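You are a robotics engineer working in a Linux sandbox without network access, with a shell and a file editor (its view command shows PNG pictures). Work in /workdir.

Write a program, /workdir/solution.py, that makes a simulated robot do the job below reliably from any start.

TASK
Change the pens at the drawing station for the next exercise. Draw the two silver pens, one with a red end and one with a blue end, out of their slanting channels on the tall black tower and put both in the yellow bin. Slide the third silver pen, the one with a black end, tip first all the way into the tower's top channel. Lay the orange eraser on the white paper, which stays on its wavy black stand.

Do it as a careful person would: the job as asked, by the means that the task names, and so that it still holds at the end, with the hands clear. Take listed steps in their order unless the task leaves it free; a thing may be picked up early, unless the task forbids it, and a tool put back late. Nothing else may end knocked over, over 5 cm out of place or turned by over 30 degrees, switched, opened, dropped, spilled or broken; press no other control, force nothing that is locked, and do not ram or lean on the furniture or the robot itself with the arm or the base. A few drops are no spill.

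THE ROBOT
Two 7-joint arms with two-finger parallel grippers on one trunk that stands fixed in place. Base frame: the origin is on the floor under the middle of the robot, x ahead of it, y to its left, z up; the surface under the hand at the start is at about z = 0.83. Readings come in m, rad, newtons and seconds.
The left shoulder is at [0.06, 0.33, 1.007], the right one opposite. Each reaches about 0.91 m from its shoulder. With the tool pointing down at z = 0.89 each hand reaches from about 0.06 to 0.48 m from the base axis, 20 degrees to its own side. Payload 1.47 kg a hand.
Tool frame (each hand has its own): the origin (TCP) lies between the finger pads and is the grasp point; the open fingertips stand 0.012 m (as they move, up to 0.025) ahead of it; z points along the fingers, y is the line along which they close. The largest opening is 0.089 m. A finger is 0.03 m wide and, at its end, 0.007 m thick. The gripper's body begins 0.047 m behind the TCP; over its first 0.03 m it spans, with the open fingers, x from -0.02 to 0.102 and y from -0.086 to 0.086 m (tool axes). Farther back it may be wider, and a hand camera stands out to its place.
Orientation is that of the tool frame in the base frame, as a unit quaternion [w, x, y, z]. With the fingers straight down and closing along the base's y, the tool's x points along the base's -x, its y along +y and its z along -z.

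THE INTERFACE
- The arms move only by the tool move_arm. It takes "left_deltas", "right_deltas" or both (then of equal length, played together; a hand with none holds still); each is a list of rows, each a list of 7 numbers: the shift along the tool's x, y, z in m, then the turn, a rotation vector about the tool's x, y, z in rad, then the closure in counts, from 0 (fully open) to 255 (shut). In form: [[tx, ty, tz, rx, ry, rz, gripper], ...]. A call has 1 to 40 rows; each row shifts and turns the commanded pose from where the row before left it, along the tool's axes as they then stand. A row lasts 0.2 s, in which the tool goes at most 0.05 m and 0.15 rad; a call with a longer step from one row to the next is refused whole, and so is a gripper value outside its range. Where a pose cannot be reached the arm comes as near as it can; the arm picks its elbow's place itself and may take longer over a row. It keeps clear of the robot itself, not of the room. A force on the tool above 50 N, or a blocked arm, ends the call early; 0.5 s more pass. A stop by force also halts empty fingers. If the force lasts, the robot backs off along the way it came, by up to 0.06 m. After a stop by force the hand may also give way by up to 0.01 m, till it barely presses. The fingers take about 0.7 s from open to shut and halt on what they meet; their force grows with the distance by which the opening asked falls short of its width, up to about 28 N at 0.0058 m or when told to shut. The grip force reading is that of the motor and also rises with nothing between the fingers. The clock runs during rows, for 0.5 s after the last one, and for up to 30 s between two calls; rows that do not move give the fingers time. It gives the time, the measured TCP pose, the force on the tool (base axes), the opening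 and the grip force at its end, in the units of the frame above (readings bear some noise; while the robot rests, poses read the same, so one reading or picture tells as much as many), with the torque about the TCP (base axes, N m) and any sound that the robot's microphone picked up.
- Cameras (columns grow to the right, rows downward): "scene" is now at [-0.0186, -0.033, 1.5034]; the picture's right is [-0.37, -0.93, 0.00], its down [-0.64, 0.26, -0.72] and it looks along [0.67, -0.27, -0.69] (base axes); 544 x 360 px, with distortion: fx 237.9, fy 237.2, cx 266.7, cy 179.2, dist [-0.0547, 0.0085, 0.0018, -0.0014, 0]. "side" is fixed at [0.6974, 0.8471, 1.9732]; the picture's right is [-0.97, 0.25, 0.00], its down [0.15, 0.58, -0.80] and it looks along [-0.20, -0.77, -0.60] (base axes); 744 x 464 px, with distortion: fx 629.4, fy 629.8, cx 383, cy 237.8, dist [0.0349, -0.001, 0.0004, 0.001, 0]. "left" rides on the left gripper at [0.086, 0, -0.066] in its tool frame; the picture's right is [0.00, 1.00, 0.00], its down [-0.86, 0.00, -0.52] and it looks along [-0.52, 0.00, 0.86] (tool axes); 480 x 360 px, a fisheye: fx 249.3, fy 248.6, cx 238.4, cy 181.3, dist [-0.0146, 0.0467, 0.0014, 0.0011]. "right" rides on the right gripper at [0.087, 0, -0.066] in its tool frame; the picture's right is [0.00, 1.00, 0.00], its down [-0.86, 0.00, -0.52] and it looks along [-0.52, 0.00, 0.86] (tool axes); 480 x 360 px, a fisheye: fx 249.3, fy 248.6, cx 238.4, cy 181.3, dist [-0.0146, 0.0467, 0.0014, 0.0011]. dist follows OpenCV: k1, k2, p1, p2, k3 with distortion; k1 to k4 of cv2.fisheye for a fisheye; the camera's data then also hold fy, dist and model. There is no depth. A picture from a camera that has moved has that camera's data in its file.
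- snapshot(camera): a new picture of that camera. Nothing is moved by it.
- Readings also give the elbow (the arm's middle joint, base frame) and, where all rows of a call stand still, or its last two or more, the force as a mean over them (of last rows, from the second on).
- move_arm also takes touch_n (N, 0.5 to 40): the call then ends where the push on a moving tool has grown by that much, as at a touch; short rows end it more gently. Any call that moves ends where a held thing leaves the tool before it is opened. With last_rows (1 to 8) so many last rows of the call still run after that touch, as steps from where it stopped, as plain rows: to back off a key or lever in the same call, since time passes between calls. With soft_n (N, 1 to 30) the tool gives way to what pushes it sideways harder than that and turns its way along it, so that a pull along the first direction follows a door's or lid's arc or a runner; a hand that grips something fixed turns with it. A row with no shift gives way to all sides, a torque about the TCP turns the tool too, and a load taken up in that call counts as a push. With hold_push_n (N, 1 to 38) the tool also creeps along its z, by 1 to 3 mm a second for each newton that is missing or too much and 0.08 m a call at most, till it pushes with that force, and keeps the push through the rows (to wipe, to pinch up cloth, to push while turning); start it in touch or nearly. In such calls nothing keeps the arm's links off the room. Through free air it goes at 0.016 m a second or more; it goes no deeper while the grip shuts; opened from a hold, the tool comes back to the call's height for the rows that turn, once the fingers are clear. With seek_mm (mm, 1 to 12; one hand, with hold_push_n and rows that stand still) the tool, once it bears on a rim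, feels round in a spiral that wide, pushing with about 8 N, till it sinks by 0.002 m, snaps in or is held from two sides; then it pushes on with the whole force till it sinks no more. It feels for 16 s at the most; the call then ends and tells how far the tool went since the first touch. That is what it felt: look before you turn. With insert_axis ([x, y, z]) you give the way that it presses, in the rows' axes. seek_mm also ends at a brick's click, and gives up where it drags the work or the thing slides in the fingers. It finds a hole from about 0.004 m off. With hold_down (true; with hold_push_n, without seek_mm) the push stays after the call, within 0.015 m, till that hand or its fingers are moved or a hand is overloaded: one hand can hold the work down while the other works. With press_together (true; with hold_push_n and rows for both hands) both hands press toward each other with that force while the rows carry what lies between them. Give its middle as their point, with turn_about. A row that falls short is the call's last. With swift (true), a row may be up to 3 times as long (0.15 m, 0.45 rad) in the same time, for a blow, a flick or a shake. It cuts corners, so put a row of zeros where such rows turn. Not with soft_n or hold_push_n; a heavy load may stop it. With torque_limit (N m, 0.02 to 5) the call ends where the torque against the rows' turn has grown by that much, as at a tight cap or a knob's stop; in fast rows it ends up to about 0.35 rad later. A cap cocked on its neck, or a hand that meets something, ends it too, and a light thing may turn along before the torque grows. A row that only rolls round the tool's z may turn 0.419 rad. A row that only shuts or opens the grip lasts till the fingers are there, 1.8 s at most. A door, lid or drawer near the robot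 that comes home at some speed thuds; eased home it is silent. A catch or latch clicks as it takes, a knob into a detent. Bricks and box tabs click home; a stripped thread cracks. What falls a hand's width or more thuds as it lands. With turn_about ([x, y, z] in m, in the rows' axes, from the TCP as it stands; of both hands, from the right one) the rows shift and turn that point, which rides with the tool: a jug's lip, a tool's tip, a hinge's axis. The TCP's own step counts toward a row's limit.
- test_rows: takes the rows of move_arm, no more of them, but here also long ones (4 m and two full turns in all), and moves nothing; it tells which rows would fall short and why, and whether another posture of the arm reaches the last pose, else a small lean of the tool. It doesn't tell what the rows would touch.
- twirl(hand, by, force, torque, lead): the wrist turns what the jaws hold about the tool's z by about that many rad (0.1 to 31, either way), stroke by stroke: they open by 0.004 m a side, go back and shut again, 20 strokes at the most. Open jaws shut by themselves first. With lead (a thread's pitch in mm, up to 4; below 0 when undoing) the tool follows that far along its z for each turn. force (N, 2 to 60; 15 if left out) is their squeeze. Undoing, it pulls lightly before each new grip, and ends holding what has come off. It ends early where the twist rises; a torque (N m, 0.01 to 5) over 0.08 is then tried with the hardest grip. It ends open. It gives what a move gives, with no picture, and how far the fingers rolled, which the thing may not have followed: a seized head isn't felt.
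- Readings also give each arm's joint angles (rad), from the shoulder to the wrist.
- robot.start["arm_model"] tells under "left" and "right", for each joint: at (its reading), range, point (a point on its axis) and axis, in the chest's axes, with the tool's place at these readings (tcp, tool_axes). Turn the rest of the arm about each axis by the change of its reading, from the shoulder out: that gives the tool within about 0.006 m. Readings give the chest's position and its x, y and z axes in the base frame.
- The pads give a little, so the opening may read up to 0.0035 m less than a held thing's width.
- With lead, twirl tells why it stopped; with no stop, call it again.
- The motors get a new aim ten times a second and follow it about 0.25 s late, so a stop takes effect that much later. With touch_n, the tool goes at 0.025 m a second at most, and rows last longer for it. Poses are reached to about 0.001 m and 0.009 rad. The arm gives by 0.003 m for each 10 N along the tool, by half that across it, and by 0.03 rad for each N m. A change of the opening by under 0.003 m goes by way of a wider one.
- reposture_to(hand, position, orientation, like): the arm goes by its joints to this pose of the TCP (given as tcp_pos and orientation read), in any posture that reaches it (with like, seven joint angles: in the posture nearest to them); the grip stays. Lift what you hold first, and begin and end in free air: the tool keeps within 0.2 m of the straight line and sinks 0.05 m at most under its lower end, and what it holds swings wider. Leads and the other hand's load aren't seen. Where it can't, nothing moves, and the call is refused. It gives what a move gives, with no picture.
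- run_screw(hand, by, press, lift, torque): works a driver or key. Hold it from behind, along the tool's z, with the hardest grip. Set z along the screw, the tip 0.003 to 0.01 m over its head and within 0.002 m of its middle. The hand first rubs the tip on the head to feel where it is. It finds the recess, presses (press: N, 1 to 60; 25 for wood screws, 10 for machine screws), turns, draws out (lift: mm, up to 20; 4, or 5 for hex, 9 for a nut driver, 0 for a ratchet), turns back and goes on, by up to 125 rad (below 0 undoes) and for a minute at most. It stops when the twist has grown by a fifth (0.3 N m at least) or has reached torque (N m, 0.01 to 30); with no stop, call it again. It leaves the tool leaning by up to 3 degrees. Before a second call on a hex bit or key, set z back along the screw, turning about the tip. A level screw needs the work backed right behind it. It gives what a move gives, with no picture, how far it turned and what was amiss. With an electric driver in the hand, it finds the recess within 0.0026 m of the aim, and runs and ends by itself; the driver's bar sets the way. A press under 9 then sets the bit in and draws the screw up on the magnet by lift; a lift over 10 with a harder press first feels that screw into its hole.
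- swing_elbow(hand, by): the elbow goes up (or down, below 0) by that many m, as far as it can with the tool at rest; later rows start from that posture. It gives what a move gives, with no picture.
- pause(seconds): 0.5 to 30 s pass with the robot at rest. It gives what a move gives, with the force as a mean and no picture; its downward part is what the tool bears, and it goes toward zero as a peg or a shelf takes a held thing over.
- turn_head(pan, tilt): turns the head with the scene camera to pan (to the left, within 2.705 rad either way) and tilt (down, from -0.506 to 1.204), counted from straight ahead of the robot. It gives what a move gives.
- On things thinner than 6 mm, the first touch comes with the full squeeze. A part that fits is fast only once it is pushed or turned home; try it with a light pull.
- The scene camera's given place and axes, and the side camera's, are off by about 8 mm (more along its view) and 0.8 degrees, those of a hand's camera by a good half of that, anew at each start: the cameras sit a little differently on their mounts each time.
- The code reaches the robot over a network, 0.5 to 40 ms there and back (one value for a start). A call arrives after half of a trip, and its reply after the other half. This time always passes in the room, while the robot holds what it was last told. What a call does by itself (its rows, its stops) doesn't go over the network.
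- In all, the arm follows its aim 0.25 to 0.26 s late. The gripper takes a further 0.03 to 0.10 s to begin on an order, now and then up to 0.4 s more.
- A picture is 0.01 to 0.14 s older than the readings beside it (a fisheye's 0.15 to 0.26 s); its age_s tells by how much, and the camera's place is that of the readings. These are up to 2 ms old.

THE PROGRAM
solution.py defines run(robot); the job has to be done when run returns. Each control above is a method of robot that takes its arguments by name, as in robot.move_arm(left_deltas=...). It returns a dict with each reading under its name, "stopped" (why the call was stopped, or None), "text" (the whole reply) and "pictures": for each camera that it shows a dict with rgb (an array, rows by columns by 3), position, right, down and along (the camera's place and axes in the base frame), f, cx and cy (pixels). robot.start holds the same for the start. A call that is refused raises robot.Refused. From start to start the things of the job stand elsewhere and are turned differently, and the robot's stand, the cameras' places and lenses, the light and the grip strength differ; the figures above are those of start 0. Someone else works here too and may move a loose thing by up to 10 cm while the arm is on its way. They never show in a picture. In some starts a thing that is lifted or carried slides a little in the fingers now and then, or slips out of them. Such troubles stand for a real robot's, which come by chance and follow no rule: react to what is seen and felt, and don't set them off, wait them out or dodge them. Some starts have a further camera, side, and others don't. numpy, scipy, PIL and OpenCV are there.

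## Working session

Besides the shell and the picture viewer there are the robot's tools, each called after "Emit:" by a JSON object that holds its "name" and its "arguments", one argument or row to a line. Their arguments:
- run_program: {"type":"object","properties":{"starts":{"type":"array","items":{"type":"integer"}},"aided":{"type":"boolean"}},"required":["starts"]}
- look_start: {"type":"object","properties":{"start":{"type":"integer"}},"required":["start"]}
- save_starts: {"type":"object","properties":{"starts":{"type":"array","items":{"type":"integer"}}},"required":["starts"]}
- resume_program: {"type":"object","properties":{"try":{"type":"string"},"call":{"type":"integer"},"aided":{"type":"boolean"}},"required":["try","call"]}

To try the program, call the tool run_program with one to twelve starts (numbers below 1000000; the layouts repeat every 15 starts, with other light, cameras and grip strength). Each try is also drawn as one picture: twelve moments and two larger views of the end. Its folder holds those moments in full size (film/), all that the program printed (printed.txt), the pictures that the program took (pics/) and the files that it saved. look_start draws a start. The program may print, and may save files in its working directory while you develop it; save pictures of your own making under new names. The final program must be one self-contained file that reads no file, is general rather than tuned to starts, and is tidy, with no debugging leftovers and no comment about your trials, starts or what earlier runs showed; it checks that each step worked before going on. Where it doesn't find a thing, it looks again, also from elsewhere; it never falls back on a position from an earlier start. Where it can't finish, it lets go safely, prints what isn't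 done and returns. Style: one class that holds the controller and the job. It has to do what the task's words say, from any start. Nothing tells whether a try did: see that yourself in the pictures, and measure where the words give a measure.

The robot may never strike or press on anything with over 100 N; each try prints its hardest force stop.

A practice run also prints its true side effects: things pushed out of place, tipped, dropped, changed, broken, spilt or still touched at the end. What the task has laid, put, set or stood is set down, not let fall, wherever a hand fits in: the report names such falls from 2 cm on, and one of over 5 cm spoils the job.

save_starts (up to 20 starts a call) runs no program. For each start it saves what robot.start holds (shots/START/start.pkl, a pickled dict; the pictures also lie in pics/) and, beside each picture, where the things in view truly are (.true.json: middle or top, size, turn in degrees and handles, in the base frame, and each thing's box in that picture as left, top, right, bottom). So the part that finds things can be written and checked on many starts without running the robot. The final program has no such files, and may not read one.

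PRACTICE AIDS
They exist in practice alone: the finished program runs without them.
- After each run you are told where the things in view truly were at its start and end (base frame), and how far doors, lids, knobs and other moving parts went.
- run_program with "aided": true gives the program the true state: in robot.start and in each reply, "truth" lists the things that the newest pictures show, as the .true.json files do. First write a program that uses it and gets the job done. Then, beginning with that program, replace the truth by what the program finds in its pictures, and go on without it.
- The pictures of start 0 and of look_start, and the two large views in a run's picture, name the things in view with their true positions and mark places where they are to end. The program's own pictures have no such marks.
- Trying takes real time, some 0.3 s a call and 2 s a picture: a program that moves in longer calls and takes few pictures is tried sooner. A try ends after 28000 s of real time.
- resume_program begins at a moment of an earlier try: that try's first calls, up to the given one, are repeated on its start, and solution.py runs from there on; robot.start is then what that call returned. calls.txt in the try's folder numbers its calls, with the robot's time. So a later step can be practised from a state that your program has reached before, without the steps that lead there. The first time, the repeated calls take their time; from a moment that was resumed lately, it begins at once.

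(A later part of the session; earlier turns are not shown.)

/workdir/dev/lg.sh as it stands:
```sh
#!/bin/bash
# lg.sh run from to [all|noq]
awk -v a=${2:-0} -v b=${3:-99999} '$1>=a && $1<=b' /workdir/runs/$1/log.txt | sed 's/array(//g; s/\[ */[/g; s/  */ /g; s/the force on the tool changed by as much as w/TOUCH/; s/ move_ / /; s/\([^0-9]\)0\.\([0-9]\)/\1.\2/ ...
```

```bash
cd /workdir; python3 dev/drops.py 025 | sed 's/array//; s/  */ /g' | cut -c1-130; dev/lg.sh 025_start34 240 700 | grep -E "SPOT3|FAIL|PLAN" | cut -c1-130 | head -24;  dev/lg.sh 025_start29 200 480 | grep -E "SPOT3|FAIL|PLAN" | cut -c1-130 | head -40
```

```text
start29 56.3 red forced travel>go_round>reach [-0.19 0.04 0.41] -> (([-0.2 , 0.03, 0.05]), 53, '008')
start29 164.2 blue forced travel>go_round>reach [-0.23 0.07 0.27] -> (([-0.23, -0.04, 0.02]), 85, '025')
start29 222.8 black forced load_pen>pick_up>rise [-0.14 0.23 0.06] -> (([-0.19, 0.31, 0.01]), 89, '032')
start29 259.6 black forced load_pen>pick_up>rise [-0.12 0.19 0.25] -> (([-0.07, 0.26, 0.01]), 83, '037')
start29 533.3 black REAL _pen>pick_up>back_away [-0.15 0.18 0.06] -> (([-0.11, 0.2 , 0.01]), 89, '066')
start29 637.9 eraser forced travel>go_round>reach [0.04 0.35 0.28] -> (([0.01, 0.34, 0.14]), 8, '075')
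start30 85.3 red REAL ut>push_home>back_away [-0.02 0.08 0.39] -> (([-0.14, 0.03, 0.01]), 89, '008')
start30 189.1 blue REAL ut>push_home>back_away [-0.02 0.08 0.33] -> (([-0.17, 0.09, 0.01]), 89, '018')
start30 282.7 black forced load_pen>pick_up>rise [-0.1 0.09 0.25] -> (([-0.18, 0.16, 0.01]), 89, '030')
start30 318.8 black forced travel>go_round>reach [-0.16 0.04 0.4 ] -> (([-0.13, 0.01, 0.01]), 89, '035')
start30 481.7 eraser forced ay_eraser>pick_up>rise [-0.2 0.3 0.25] -> (([-0.2 , 0.31, 0.01]), 0, '053')
start30 523.0 eraser forced ay_eraser>pick_up>rise [-0.11 0.25 0.17] -> (([-0.12, 0.25, 0.01]), 0, '060')
start31 62.2 red forced travel>go_round>reach [-0.26 -0.05 0.32] -> (([-0.21, -0.03, 0.01]), 89, '008')
start31 98.7 blue forced travel>go_round>reach [-0.23 0.13 0.36] -> (([-0.25, 0.05, 0.07]), 27, '010')
start31 217.2 black forced load_pen>pick_up>rise [-0.16 0.16 0.06] -> (([-0.2 , 0.24, 0.01]), 89, '026')
start31 255.9 black forced load_pen>pick_up>rise [-0.11 0.09 0.25] -> (([-0.01, 0.17, 0.01]), 89, '031')
start31 306.6 black REAL pen>lay_aside>set_down [-0.15 0.18 0.25] -> (([-0.17, 0.12, 0.01]), 89, '035')
start31 306.6 black REAL pen>lay_aside>set_down [-0.15 0.18 0.25] -> (([-0.17, 0.12, 0.01]), 89, '035')
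start31 306.6 black REAL pen>lay_aside>set_down [-0.15 0.18 0.25] -> (([-0.17, 0.12, 0.01]), 89, '035')
start31 433.7 eraser forced ay_eraser>pick_up>rise [-0.23 0.25 0.06] -> (([-0.26, 0.22, 0.01]), 0, '048')
start31 477.2 eraser forced travel>go_round>reach [-0.12 0.3 0.26] -> (([-0.13, 0.29, 0.01]), 0, '055')
start32 99.5 blue forced travel>go_round>reach [-0.2 -0.01 0.29] -> (([-0.14, 0. , 0.01]), 89, '011')
start32 129.0 black forced travel>go_round>reach [-0.18 0.11 0.34] -> (([-0.24, 0.18, 0.01]), 89, '014')
start32 161.1 black forced load_pen>pick_up>rise [-0.18 0.18 0.25] -> (([-0.12, 0.15, 0.01]), 89, '019')
start32 353.3 eraser forced ay_eraser>pick_up>rise [-0.11 0.33 0.17] -> (([-0.11, 0.35, 0.01]), 0, '037')
start32 389.7 eraser forced ay_eraser>pick_up>rise [-0.13 0.34 0.14] -> (([-0.12, 0.34, 0.01]), 0, '044')
start33 115.8 blue REAL ut>push_home>back_away [-0.02 0.08 0.33] -> (([-0.14, -0.04, 0.03]), 101, '011')
start33 147.2 black forced travel>go_round>reach [-0.14 0.1 0.35] -> (([-0.08, 0.23, 0.01]), 89, '014')
start33 231.0 black forced travel>go_round>reach [-0.15 0.14 0.32] -> (([-0.2 , 0.16, 0.01]), 89, '023')
start33 314.7 eraser forced ay_eraser>pick_up>rise [-0.16 0.36 0.22] -> (([-0.16, 0.36, 0.01]), 0, '032')
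start33 347.7 eraser forced ay_eraser>pick_up>rise [-0.16 0.36 0.25] -> (([-0.17, 0.36, 0.01]), 0, '039')
start34 60.9 red forced travel>go_round>reach [-0.24 0.06 0.32] -> (([-0.17, -0.03, 0.01]), 89, '008')
start34 95.7 blue forced travel>go_round>reach [-0.25 0.12 0.36] -> (([-0.22, 0.16, 0.01]), 89, '010')
start34 194.1 black forced travel>go_round>reach [-0.14 0.06 0.35] -> (([-0.16, 0.19, 0.01]), 89, '022')
start34 230.0 black forced travel>go_round>reach [-0.16 0.04 0.4 ] -> (([-0.18, 0.03, 0.02]), 86, '027')
start34 664.6 eraser forced ay_eraser>pick_up>rise [-0.18 0.35 0.06] -> (([-0.24, 0.36, 0.01]), 0, '100')
start34 709.2 eraser forced ay_eraser>pick_up>rise [-0.13 0.34 0.25] -> (([-0.13, 0.36, 0.01]), 0, '107')
285.3 FAIL load_pen the black pen was not found
301.4 SPOT3 black pen False ([.416, -.437, .845], -79.0, 86)
315.8 SPOT3 black pen ([.391, -.468, .917]), -3, 67) ([.416, -.437, .845], -79.0, 86)
315.8 PLAN 21 11.89 [.391 -.468 .968] z [.727 -.032 -.686] yaw -3 room .0076
337.8 SPOT3 black pen False ([.416, -.437, .845], -79.0, 86)
351.6 SPOT3 black pen ([.392, -.468, .916]), -3, 66) ([.416, -.437, .845], -79.0, 86)
351.6 PLAN 21 11.67 [.393 -.468 .968] z [.713 -.032 -.701] yaw -3 room .0081
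373.5 SPOT3 black pen False ([.416, -.437, .845], -79.0, 86)
387.5 SPOT3 black pen ([.393, -.468, .915]), -2, 64) ([.416, -.437, .845], -79.0, 86)
387.5 PLAN 20 11.61 [.396 -.468 .966] z [.695 -.025 -.719] yaw -2 room .0082
408.8 SPOT3 black pen ([.374, -.482, .924]), -33, 77) ([.416, -.437, .845], -79.0, 86)
408.8 PLAN 12 13.33 [.366 -.477 .98 ] z [.597 -.39 -.701] yaw -33 room .0191
431.5 SPOT3 black pen ([.379, -.472, .922]), -11, 76) ([.416, -.437, .845], -79.0, 86)
431.5 PLAN 10 13.25 [.372 -.47 .978] z [.685 -.132 -.717] yaw -11 room .0116
452.4 SPOT3 black pen False ([.416, -.437, .845], -79.0, 86)
466.3 SPOT3 black pen ([.393, -.467, .914]), -1, 64) ([.416, -.437, .845], -79.0, 86)
466.3 PLAN 20 11.96 [.396 -.467 .966] z [.697 -.009 -.717] yaw -1 room .0071
490.2 SPOT3 black pen False ([.416, -.437, .845], -79.0, 86)
505.7 SPOT3 black pen ([.392, -.468, .916]), -2, 66) ([.416, -.437, .845], -79.0, 86)
505.7 FAIL load_pen the hand cannot be lined up with the black pen
505.7 PLAN 21 11.67 [.393 -.468 .968] z [.714 -.031 -.7 ] yaw -2 room .008
528.6 SPOT3 black pen False ([.416, -.437, .845], -79.0, 86)
545.2 SPOT3 black pen ([.39 , -.468, .917]), -2, 67) ([.416, -.437, .845], -79.0, 86)
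545.2 PLAN 19 12.14 [.39 -.468 .969] z [.734 -.027 -.678] yaw -2 room .007
202.0 SPOT3 black pen ([.429, -.133, .839]), 90, 0) ([.43, -.133, .839], 90.0, 89)
202.0 FAIL load_pen the fingers did not get the black pen as planned
202.0 PLAN 230 .38 [.429 -.174 .856] z [0. 0. -1.] yaw 90 room .0095
210.3 PLAN 230 .37 [.429 -.174 .856] z [0. 0. -1.] yaw 90 room .0095
221.7 FAIL forced drop black pen
222.8 FAIL load_pen the black pen slipped out of the fingers
236.9 SPOT3 black pen ([.407, -.152, .839]), 69, 0) ([.407, -.153, .839], -111.0, 89)
236.9 PLAN 214 .26 [.392 -.191 .856] z [0. 0. -1.] yaw 69 room .0095
245.8 PLAN 214 .26 [.391 -.191 .856] z [0. 0. -1.] yaw 70 room .0095
258.5 FAIL forced drop black pen
259.6 FAIL load_pen the black pen slipped out of the fingers
272.0 SPOT3 black pen ([.527, -.2 , .839]), 88, 0) ([.528, -.202, .844], 75.0, 83)
272.0 PLAN none
272.0 PLAN 226 35.6 [.524 -.274 .876] z [.181 .29 -.94 ] yaw -32 room .0098
272.0 PLAN drag [.524 -.274 .876] [.181 .29 -.94 ] -32 [-.061 -.035 0. ] [.181 .29 -.94 ]
312.1 SPOT3 black pen ([.529, -.202, .84 ]), 87, -7) ([.529, -.202, .844], 79.0, 83)
312.1 PLAN none
312.1 PLAN 223 35.98 [.525 -.273 .886] z [.186 .287 -.94 ] yaw -33 room .0125
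312.1 PLAN drag [.525 -.273 .886] [.186 .287 -.94 ] -33 [-.061 -.035 0. ] [.186 .287 -.94 ]
355.3 SPOT3 black pen ([.519, -.224, .843]), 55, -9) ([.521, -.226, .846], 112.0, 81)
355.3 PLAN 36 8.44 [.49 -.265 .873] z [.218 .314 -.924] yaw 55 room .0076
363.9 PLAN 48 8.5 [.489 -.266 .873] z [.218 .314 -.924] yaw 55 room .0074
384.1 SPOT3 black pen ([.518, -.225, .839]), 54, -12) ([.521, -.225, .846], 111.0, 81)
384.1 PLAN 359 34.84 [.477 -.28 .889] z [0. 0. -1.] yaw -36 room .0277
384.1 FAIL drag_clear there is no room to draw the black pen clear
384.1 FAIL load_pen there is no room to draw the black pen clear
384.1 PLAN 22 9.24 [.489 -.265 .87 ] z [.203 .28 -.938] yaw 54 room .0055
408.1 PLAN 30 9.23 [.488 -.265 .87 ] z [.209 .276 -.938] yaw 53 room .0055
428.2 SPOT3 black pen ([.518, -.224, .84 ]), 52, -11) ([.521, -.225, .846], 109.0, 81)
428.2 PLAN 370 34.86 [.475 -.278 .889] z [0. 0. -1.] yaw -38 room .0281
428.2 FAIL drag_clear there is no room to draw the black pen clear
428.2 FAIL load_pen there is no room to draw the black pen clear
428.2 PLAN 23 8.99 [.487 -.263 .87 ] z [.227 .288 -.93 ] yaw 52 room .0061
451.4 PLAN 39 9.07 [.486 -.263 .871] z [.225 .289 -.93 ] yaw 52 room .0059
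472.5 SPOT3 black pen ([.518, -.222, .841]), 50, -9) ([.521, -.224, .846], 109.0, 81)
472.5 PLAN 378 34.83 [.472 -.275 .888] z [0. 0. -1.] yaw -40 room .0269
472.5 PLAN drag [.472 -.275 .888] [0. 0. -1.] -40 [-.07 0. 0. ] [0. 0. -1.]
```

```bash
cd /workdir/dev; ls; cat mk.sh; wc -l part1.py part2.py part3.py; cat part1.py
```

```text
b1.py
ba0.py
ba1.pkl
ba1.py
ba2.py
bak
base.py
bin0.py
c.py
cam.py
dbg.py
dots.pkl
drop.py
drop2.py
drops.py
e1.py
e2.py
e3.py
e4.py
e5.py
e6.py
ed.py
ev1.pkl
ev1.py
ev10.py
ev2.py
ev3.py
ev4.pkl
ev4.py
ev5.pkl
ev5.py
ev6.py
ev7.pkl
ev7.py
ev8.py
ev9.pkl
ev9.py
hand.py
kin.py
lg.sh
m1.py
mk.sh
mont.py
off.py
ot1.py
ot10.py
ot11.py
ot12.py
ot13.py
ot14.py
ot15.py
ot16.py
ot2.py
ot3.py
ot4.py
ot5.py
ot6.py
ot7.py
ot8.py
ot9.py
part1.py
part2.py
part3.py
pf.pkl
poses.npy
res.py
t1.py
t2.py
t3.py
t4.py
#!/bin/bash
cd /workdir/dev; cat part1.py part2.py part3.py $@ > ../solution.py; python3 -m py_compile ../solution.py && python3 -m pyflakes ../solution.py 2>/dev/null; wc -l ../solution.py
  421 part1.py
  372 part2.py
  556 part3.py
 1349 total
"""Change the pens at the drawing station and lay the eraser on the paper.

The right arm does the job and its hand camera finds everything. Lengths are in metres and
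angles in degrees unless they are said to be otherwise. A pose is a pair (position, axes).
"""
import itertools

import cv2
import numpy as np
from scipy import ndimage
from scipy.optimize import least_squares
from scipy.spatial.transform import Rotation

UP = np.array([0.0, 0.0, 1.0])

PENS = ("red pen", "blue pen", "black pen")
LOOSE = (*PENS, "eraser")

# The robot.
SHOULDER = np.array([0.06, -0.33, 1.007])
ARM_REACH = 0.635
WRIST_BEHIND_TCP = 0.247
WRIST_ASIDE = 0.076
FULL_OPENING = 0.089
FINGERTIP = 0.024
CAMERA = np.array([0.087, 0.0, -0.066])
USUAL_JOINTS = [0.2, -0.8, 0.0, 2.2, 0.0, 1.4, 0.0]
CLEAR_AIR = np.array([0.29, -0.28, 1.17])
NOMINAL_TABLE = 0.83
CARRY_HEIGHT = 0.25

# A pen, measured from the end face of its square head.
PEN_LENGTH = 0.165
PEN_HEAD = 0.020
PEN_SHAFT = 0.016
PEN_RINGS = 0.1206
PEN_RING_GAP = 0.0052
PEN_SHAFT_GRIP = 0.041
# A lying thing has x along it and z down. The dot on top of a pen's head, from the pen's middle:
PEN_DOT = np.array([(PEN_HEAD - PEN_LENGTH) / 2, 0, -0.012])

# The tower, in its own axes: x points into the channels, and the origin is where the end face
# of a pen lies when it is all the way in the top channel. A channel is (seat, slope).
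CHANNELS = {"top": (np.array([0.0, 0.0, 0.0]), 21.0),
            "middle": (np.array([-0.0005, 0.0, -0.0649]), 16.0)}
CHANNEL_MOUTH = 0.027
TOWER_SCREWS = np.array([[0.0310, 0.0146, -0.0445], [0.1902, 0.0146, -0.0627],
                         [0.0296, 0.0146, -0.1760]])
TOWER_ORIGIN_HEIGHT = 0.3864
TOWER_BOXES = [((0.0, -0.018, -0.08), (0.03, 0.018, 0.02)),
               ((0.02, -0.085, -0.40), (0.12, 0.0, 0.35)),
               ((0.02, -0.018, -0.20), (0.21, 0.018, 0.02)),
               ((0.018, -0.13, -0.40), (0.12, 0.0, -0.34)),
               ((0.02, -0.08, 0.24), (0.17, 0.26, 0.35)),
               ((0.09, 0.17, 0.16), (0.15, 0.23, 0.35))]

# The bin: half its length and width, its height, and the height of its low wall at +x.
BIN_SIZE = (0.114, 0.0725, 0.125, 0.065)
BIN_FLOOR = 0.004

# The eraser is placed by its orange sleeve; its length here allows for the bare end on either side.
ERASER_SIZE = (0.08, 0.022, 0.012)
ERASER_SLEEVE = 0.040
PAPER_SIZE = (0.21, 0.297)
PAPER_HEIGHT = 0.14

# The station's table, by x and y in the tower's axes. A search point also has the slant of the look.
STATION = ((-0.38, -0.235), (0.35, 0.55))
SEARCH_POINTS = [(-0.06, 0.20, 19), (-0.17, 0.0, 0), (-0.17, 0.24, 0), (-0.02, 0.36, 26),
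                 (-0.17, 0.42, 0), (0.03, 0.12, 11), (-0.13, -0.15, 6), (-0.28, 0.08, -9),
                 (0.08, 0.28, 33), (0.08, -0.12, 10)]
FIRST_LOOKS = {"bin": (-0.18, -0.03), "paper": (0.04, 0.33)}
OPEN_TABLE = (-0.17, 0.22)
MID_TABLE = (-0.10, 0.13)

ATTEMPTS = 9
SEARCHES = 4


class PenChanger:
    """The controller of the right arm and the job that it does."""

    def __init__(self, robot):
        self.robot = robot
        self.state = robot.start
        self.opening = FULL_OPENING
        self.mount = np.zeros(6)
        self.table = NOMINAL_TABLE
        self.tower = None
        self.pens_in_tower = {}
        self.places = {}
        self.leads = {}
        self.vain_searches = 0
        self.cargo = None

    # ------------------------------------------------------------------ geometry

    @staticmethod
    def turn(axis, degrees):
        return Rotation.from_euler(axis, degrees, degrees=True).as_matrix()

    @staticmethod
    def bearing(vector):
        return np.degrees(np.arctan2(vector[1], vector[0]))

    @staticmethod
    def nearest_angle(angle, reference):
        return reference + (angle - reference + 180) % 360 - 180

    def downward(self, yaw, lean=0.0, roll=0.0):
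        """Axes with z down and x along yaw; a lean swings z out toward x."""
        flipped = np.diag([1.0, -1.0, -1.0])
        return self.turn("z", yaw) @ flipped @ self.turn("x", roll) @ self.turn("y", lean)

    def shifts(self, sizes):
        return [size * self.turn("z", yaw)[:, 0] for size in sizes for yaw in range(0, 360, 30)]

    def yaw_of(self, axes):
        """The part of a turn away from downward(0) that is about the vertical."""
        quaternion = Rotation.from_matrix(axes @ self.downward(0).T).as_quat()
        return self.nearest_angle(2 * np.degrees(np.arctan2(quaternion[2], quaternion[3])), 0)

    def by_tower(self, *offset):
        return self.tower[0] + self.tower[1] @ offset

    def channel_pose(self, channel):
        """The seat of a channel, with axes that have x into it and z toward its far wall."""
        seat, slope = CHANNELS[channel]
        return self.by_tower(*seat), self.tower[1] @ self.turn("y", slope) @ self.turn("x", 90)

    # ------------------------------------------------------------------ arm and gripper

    def command(self, control, **arguments):
        self.state = getattr(self.robot, control)(**arguments)

    def pose(self):
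        w, x, y, z = self.state["right_orientation"]
        return np.array(self.state["right_tcp_pos"]), Rotation.from_quat([x, y, z, w]).as_matrix()

    def is_at(self, position, axes):
        here, here_axes = self.pose()
        return (np.linalg.norm(here - position) < 0.008
                and Rotation.from_matrix(here_axes.T @ axes).magnitude() < 0.05)

    def closure(self):
        return 255 * (1 - self.opening / FULL_OPENING)

    def grip(self, opening):
        self.opening = opening
        self.command("move_arm", right_deltas=[[0, 0, 0, 0, 0, 0, self.closure()]])

    def holds(self):
        return self.opening == 0 and self.state["right_gripper_width"] > 0.006

    def pivot(self):
        """The point in the tool's axes about which the hand turns: the middle of its load."""
        return self.cargo["pose"][0] if self.cargo else np.zeros(3)

    def load_centre(self):
        position, axes = self.pose()
        return position + axes @ self.pivot()

    def path(self, start, goal, wrist_turn, step):
        """Poses that take the pivot along a straight line and keep the last joint from winding past its end."""
        first = self.nearest_angle(self.yaw_of(start[1]), self.bearing(start[0] - SHOULDER) - wrist_turn)
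        last = self.nearest_angle(self.yaw_of(goal[1]), self.bearing(goal[0] - SHOULDER))
        if abs(self.nearest_angle(last - first, 0)) < 17:
            last = self.nearest_angle(last, first)
        upright = self.turn("z", -first) @ start[1]
        swing = Rotation.from_matrix(upright.T @ self.turn("z", -last) @ goal[1]).as_rotvec()
        angle = np.linalg.norm(swing) + np.radians(abs(last - first))
        pivot = self.pivot()
        origin, end = start[0] + start[1] @ pivot, goal[0] + goal[1] @ pivot
        length = np.linalg.norm(end - origin) + angle * np.linalg.norm(pivot)
        poses = []
        for share in np.linspace(0, 1, int(np.ceil(max(1, length / step, angle / 0.14))) + 1):
            axes = (self.turn("z", first + share * (last - first)) @ upright
                    @ Rotation.from_rotvec(share * swing).as_matrix())
            poses.append((origin + share * (end - origin) - axes @ pivot, axes))
        return poses

    def path_to(self, goal, step=0.04):
        return self.path(self.pose(), goal, np.degrees(self.state["right_joint angles"][6]), step)

    def move(self, position, axes=None, step=0.04, **guard):
        """Go straight to a pose; tells whether the hand got there unhindered."""
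        axes = self.pose()[1] if axes is None else axes
        for _ in range(2):
            poses = self.path_to((position, axes), step)
            rows = [[*(a[1].T @ (b[0] - a[0])).tolist(),
                     *Rotation.from_matrix(a[1].T @ b[1]).as_rotvec().tolist(), self.closure()]
                    for a, b in zip(poses, poses[1:])]
            for first in range(0, len(rows), 40):
                self.command("move_arm", right_deltas=rows[first:first + 40], **guard)
                if self.state["stopped"]:
                    break
            if "left the tool" not in (self.state["stopped"] or "") or self.cargo:
                break
        return not self.state["stopped"] and self.is_at(position, axes)

    def touched(self):
        return "force" in (self.state["stopped"] or "")

    def settle(self, position, axes):
        """Take out the small error that a longer move leaves."""
        for _ in range(2):
            if np.linalg.norm(self.pose()[0] - position) > 0.0008:
                self.move(position, axes, touch_n=8)

    def back_away(self, distance):
        position, axes = self.pose()
        self.move(position - distance * axes[:, 2], step=0.025)

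    def rise(self, toward=None):
        """Go up to the carrying height, after a step aside where something is overhead.

        Toward a point, that step goes as near to it as there is room for, so that a load stays
        low until it is well away from the table's edge.
        """
        position, axes = self.pose()
        top = np.r_[position[:2], self.table + CARRY_HEIGHT]
        if position[2] > top[2] - 0.01:
            return
        asides = [np.zeros(3)] + self.shifts((0.03, 0.06, 0.1))
        way = None if toward is None else np.r_[(toward - self.load_centre())[:2], 0]
        if way is not None:
            asides += [way + aside for aside in asides]

        def merit(aside):
            line = np.vstack([np.linspace(position, position + aside, 9)[1:],
                              np.linspace(position, top, 10)[1:] + aside])
            room = self.margin([(point, axes) for point in line])
            if way is None:
                return min(room, 0.003)
            return 5 * min(room, 0) + min(room, 0.012) - np.linalg.norm(way - aside) / 30

        aside = max(asides, key=merit)
        if aside.any():
            self.move(position + aside, step=0.025)
            self.check_cargo()
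        self.move(top + aside, step=0.03)

    def raise_elbow(self):
        try:
            self.command("swing_elbow", hand="right", by=0.3)
        except self.robot.Refused:
            pass

    def check_cargo(self):
        if self.cargo and not self.holds():
            name, self.cargo = self.cargo["name"], None
            self.leads[name] = self.pose()[0]
            raise RuntimeError(f"the {name} slipped out of the fingers")

    def reach(self, position, axes):
        """Go to a pose in free air, with the elbow up."""
        for _ in range(3):
            arrived = self.move(position, axes)
            self.check_cargo()
            if self.touched():
                raise RuntimeError("the hand met something on its way")
            if not arrived or self.state["right_elbow"][2] < SHOULDER[2] + 0.26:
                self.raise_elbow()
            if arrived:
                return
        raise RuntimeError("the arm does not reach a pose")

    def travel(self, position, axes):
        """Go to a pose in free air, after unwinding the arm if its shoulder or wrist has turned over."""
        self.rise()
        joints = self.state["right_joint angles"]
        if joints[5] < -0.1 or (max(abs(joints[0]), abs(joints[2])) > 2.3 and not self.cargo):
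            self.unwind()
        self.go_round(position, axes)

    def unwind(self):
        axes = self.downward(0, 22)
        x, y, z, w = Rotation.from_matrix(axes).as_quat().tolist()
        try:
            self.go_round(CLEAR_AIR, axes)
        except RuntimeError:
            if np.linalg.norm(self.pose()[0] - CLEAR_AIR) > 0.05:
                raise
        try:
            self.command("reposture_to", hand="right", position=CLEAR_AIR.tolist(),
                         orientation=[w, x, y, z], like=USUAL_JOINTS)
        except self.robot.Refused:
            pass
        self.check_cargo()

    def go_round(self, position, axes):
        """Go straight to a pose, or round by the open side of the tower where that is safer."""
        here, goal, pivot = self.pose(), (position, axes), self.pivot()
        detours = [[]]
        if self.tower:
            detours += [[(position + axes @ pivot, here[1])], [(here[0] + here[1] @ pivot, axes)]]
            for back in (self.by_tower(-0.16, 0.05, -0.1), self.by_tower(-0.21, 0.05, -0.05)):
                detours += [[(back, axes)], [(back, here[1]), (back, axes)]]
        routes = [[(point - hand @ pivot, hand) for point, hand in detour] + [goal] for detour in detours]
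        wrist_turn = np.degrees(self.state["right_joint angles"][6])
        ends = min(0.03, self.margin([here, goal]))
        margins = []
        for route in routes:
            poses = self.path(here, route[0], wrist_turn, 0.04)
            for start, end in zip(route, route[1:]):
                poses += self.path(start, end, 0, 0.04)
            margins.append(min(self.margin(poses) - ends, -0.005))
            if margins[-1] == -0.005:
                break
        for waypoint in routes[int(np.argmax(margins))]:
            self.reach(*waypoint)

    # ------------------------------------------------------------------ room for the hand

    @staticmethod
    def hand_balls(opening):
        """The fingers, their knuckles, the body, the camera and the wrist as rows of (x, y, z, radius)."""
        half = opening / 2
        balls = [(x, half + 0.0035, 0.019, 0.005) for x in (-0.01, 0.01)]
        balls += [(x, half + 0.006, z, 0.007) for x in (-0.008, 0.008) for z in (0.005, -0.015)]
        balls += [(0, 0.021 + half, -0.035, 0.011), (0, 0.041 + 0.9 * half, -0.045 - 0.25 * half, 0.01)]
        balls += [(x, 0.034, -0.063, 0.015) for x in (-0.01, 0.01)]
        balls += [(0, 0.022, -0.085, 0.028), (0, 0.019, -0.11, 0.031), (0, 0.013, -0.14, 0.036)]
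        balls += [(-0.038, 0, -0.102, 0.024), (0.058, 0, -0.11, 0.016), (0.094, 0, -0.083, 0.022)]
        balls += [(0, 0.008, -0.175, 0.044), (0, 0, -0.215, 0.05), (0, 0, -0.26, 0.06)]
        return np.vstack([balls, np.array(balls) * [1, -1, 1, 1]])

    @staticmethod
    def size_of(name):
        return np.array(ERASER_SIZE if name == "eraser" else (PEN_LENGTH, 0.018, 0.018))

    def is_on_stand(self, point):
        if "paper" not in self.places:
            return False
        centre, axes = self.places["paper"]
        return (np.abs((point - centre) @ axes) < (0.14, 0.185, 0.06)).all()

    def obstacles(self, but):
        """Boxes (pose, lower corner, upper corner) round all that has been found, but some things."""
        boxes = [(self.tower, *box) for box in TOWER_BOXES] if self.tower else []
        boxes.append(((self.table * UP, np.eye(3)), (-2, -2, -1), (2, 2, -0.008)))
        for name, place in self.places.items():
            if name == "bin":
                x, y, high, low = BIN_SIZE
                x, y, wall = x + 0.003, y + 0.003, 0.006
                corners = [((-x, -y, -high), (x, wall - y, 0)), ((-x, y - wall, -high), (x, y, 0)),
                           ((-x, -y, -high), (wall - x, y, 0)), ((x - wall, -y, -low), (x, y, 0)),
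                           ((-x, -y, -high), (0.015 - x, y, 0.02 - high))]
            elif name == "paper":
                corners = [((-0.105, -0.06, 0.025), (0.105, 0.06, PAPER_HEIGHT))]
                if not any(self.is_on_stand(self.places[thing][0]) for thing in but if thing in self.places):
                    corners.append(((-0.115, -0.165, -0.03), (0.115, 0.165, 0.025)))
            else:
                corners = [(-self.size_of(name) / 2, self.size_of(name) / 2)]
            if name not in but:
                boxes += [(place, *box) for box in corners]
        return boxes

    def margin(self, poses, opening=None, but=(), load=None):
        """The least room that the hand and its load have at these poses, or that the arm has to spare."""
        balls = self.hand_balls(opening or self.state["right_gripper_width"])
        load = load or self.cargo
        if load:
            centre, axes = load["pose"]
            along = np.linspace(-1, 1, 9) * (self.size_of(load["name"])[0] / 2 - 0.008)
            balls = np.vstack([balls, np.c_[centre + np.outer(along, axes[:, 0]), np.full(9, 0.008)]])
        points = np.array([position + balls[:, :3] @ axes.T for position, axes in poses])
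        least = min(self.spare_reach(*pose) for pose in poses)
        for (origin, axes), lower, upper in self.obstacles(but):
            local = (points - origin) @ axes
            outside = np.maximum(np.subtract(lower, local), local - upper)
            distance = np.linalg.norm(np.maximum(outside, 0), axis=2) + np.minimum(outside.max(axis=2), 0)
            least = min(least, (distance - balls[:, 3]).min())
        return least

    @staticmethod
    def spare_reach(position, axes):
        wrist = position - WRIST_BEHIND_TCP * axes[:, 2] - SHOULDER
        along = wrist @ axes[:, 2]
        across = np.linalg.norm(wrist - along * axes[:, 2]) - WRIST_ASIDE
        return ARM_REACH + 0.01 - np.hypot(along, across)

    @staticmethod
    def cramp(position, axes):
        """How far a pose is into the zone where the wrist straightens out or the elbow folds up."""
        wrist = position - WRIST_BEHIND_TCP * axes[:, 2] - SHOULDER
        return max(0, wrist @ axes[:, 2], 0.27 - np.linalg.norm(wrist))

    def approach(self, position, axes, slanting):
        """The poses (overhead, near, there) on the way down to a pose by the table."""
        near = position - 0.11 * (axes[:, 2] if slanting else -UP)
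        overhead = np.r_[near[:2], max(near[2], self.table + CARRY_HEIGHT)]
        return [(overhead, axes), (near, axes), (position, axes)]

    def rank(self, options, opening, slanting, but, least_room):
        """The options (cost, pose, ...) that there is room for, the cheapest first.

        Tight room, a wound wrist and a cramped arm add to the cost.
        """
        ranked = []
        for cost, (position, axes), *rest in options:
            overhead, near, there = (pose[0] for pose in self.approach(position, axes, slanting))
            line = np.vstack([np.linspace(overhead, near, 7), np.linspace(near, there, 9)])
            room = self.margin([(point, axes) for point in line], opening, but)
            cost += 400 * max(0, 0.008 - room) + 2000 * max(0, -room)
            cost += max(0, self.winding(position, axes) - 150) / 2 + 10 * self.cramp(position, axes)
            if room > least_room:
                ranked.append((cost, (position, axes), *rest))
        return sorted(ranked, key=lambda option: option[0])

    def best_option(self, options, opening, but=()):
        """The best of some options for coming straight down."""
        ranked = self.rank(options, opening, False, but, -0.012)
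        if not ranked:
            raise RuntimeError("there is no room for the hand")
        return ranked[0]

    def winding(self, position, axes):
        """About how far the last joint is from the middle of its range at a pose."""
        return abs(self.nearest_angle(self.yaw_of(axes) - self.bearing(position - SHOULDER), 0))
```

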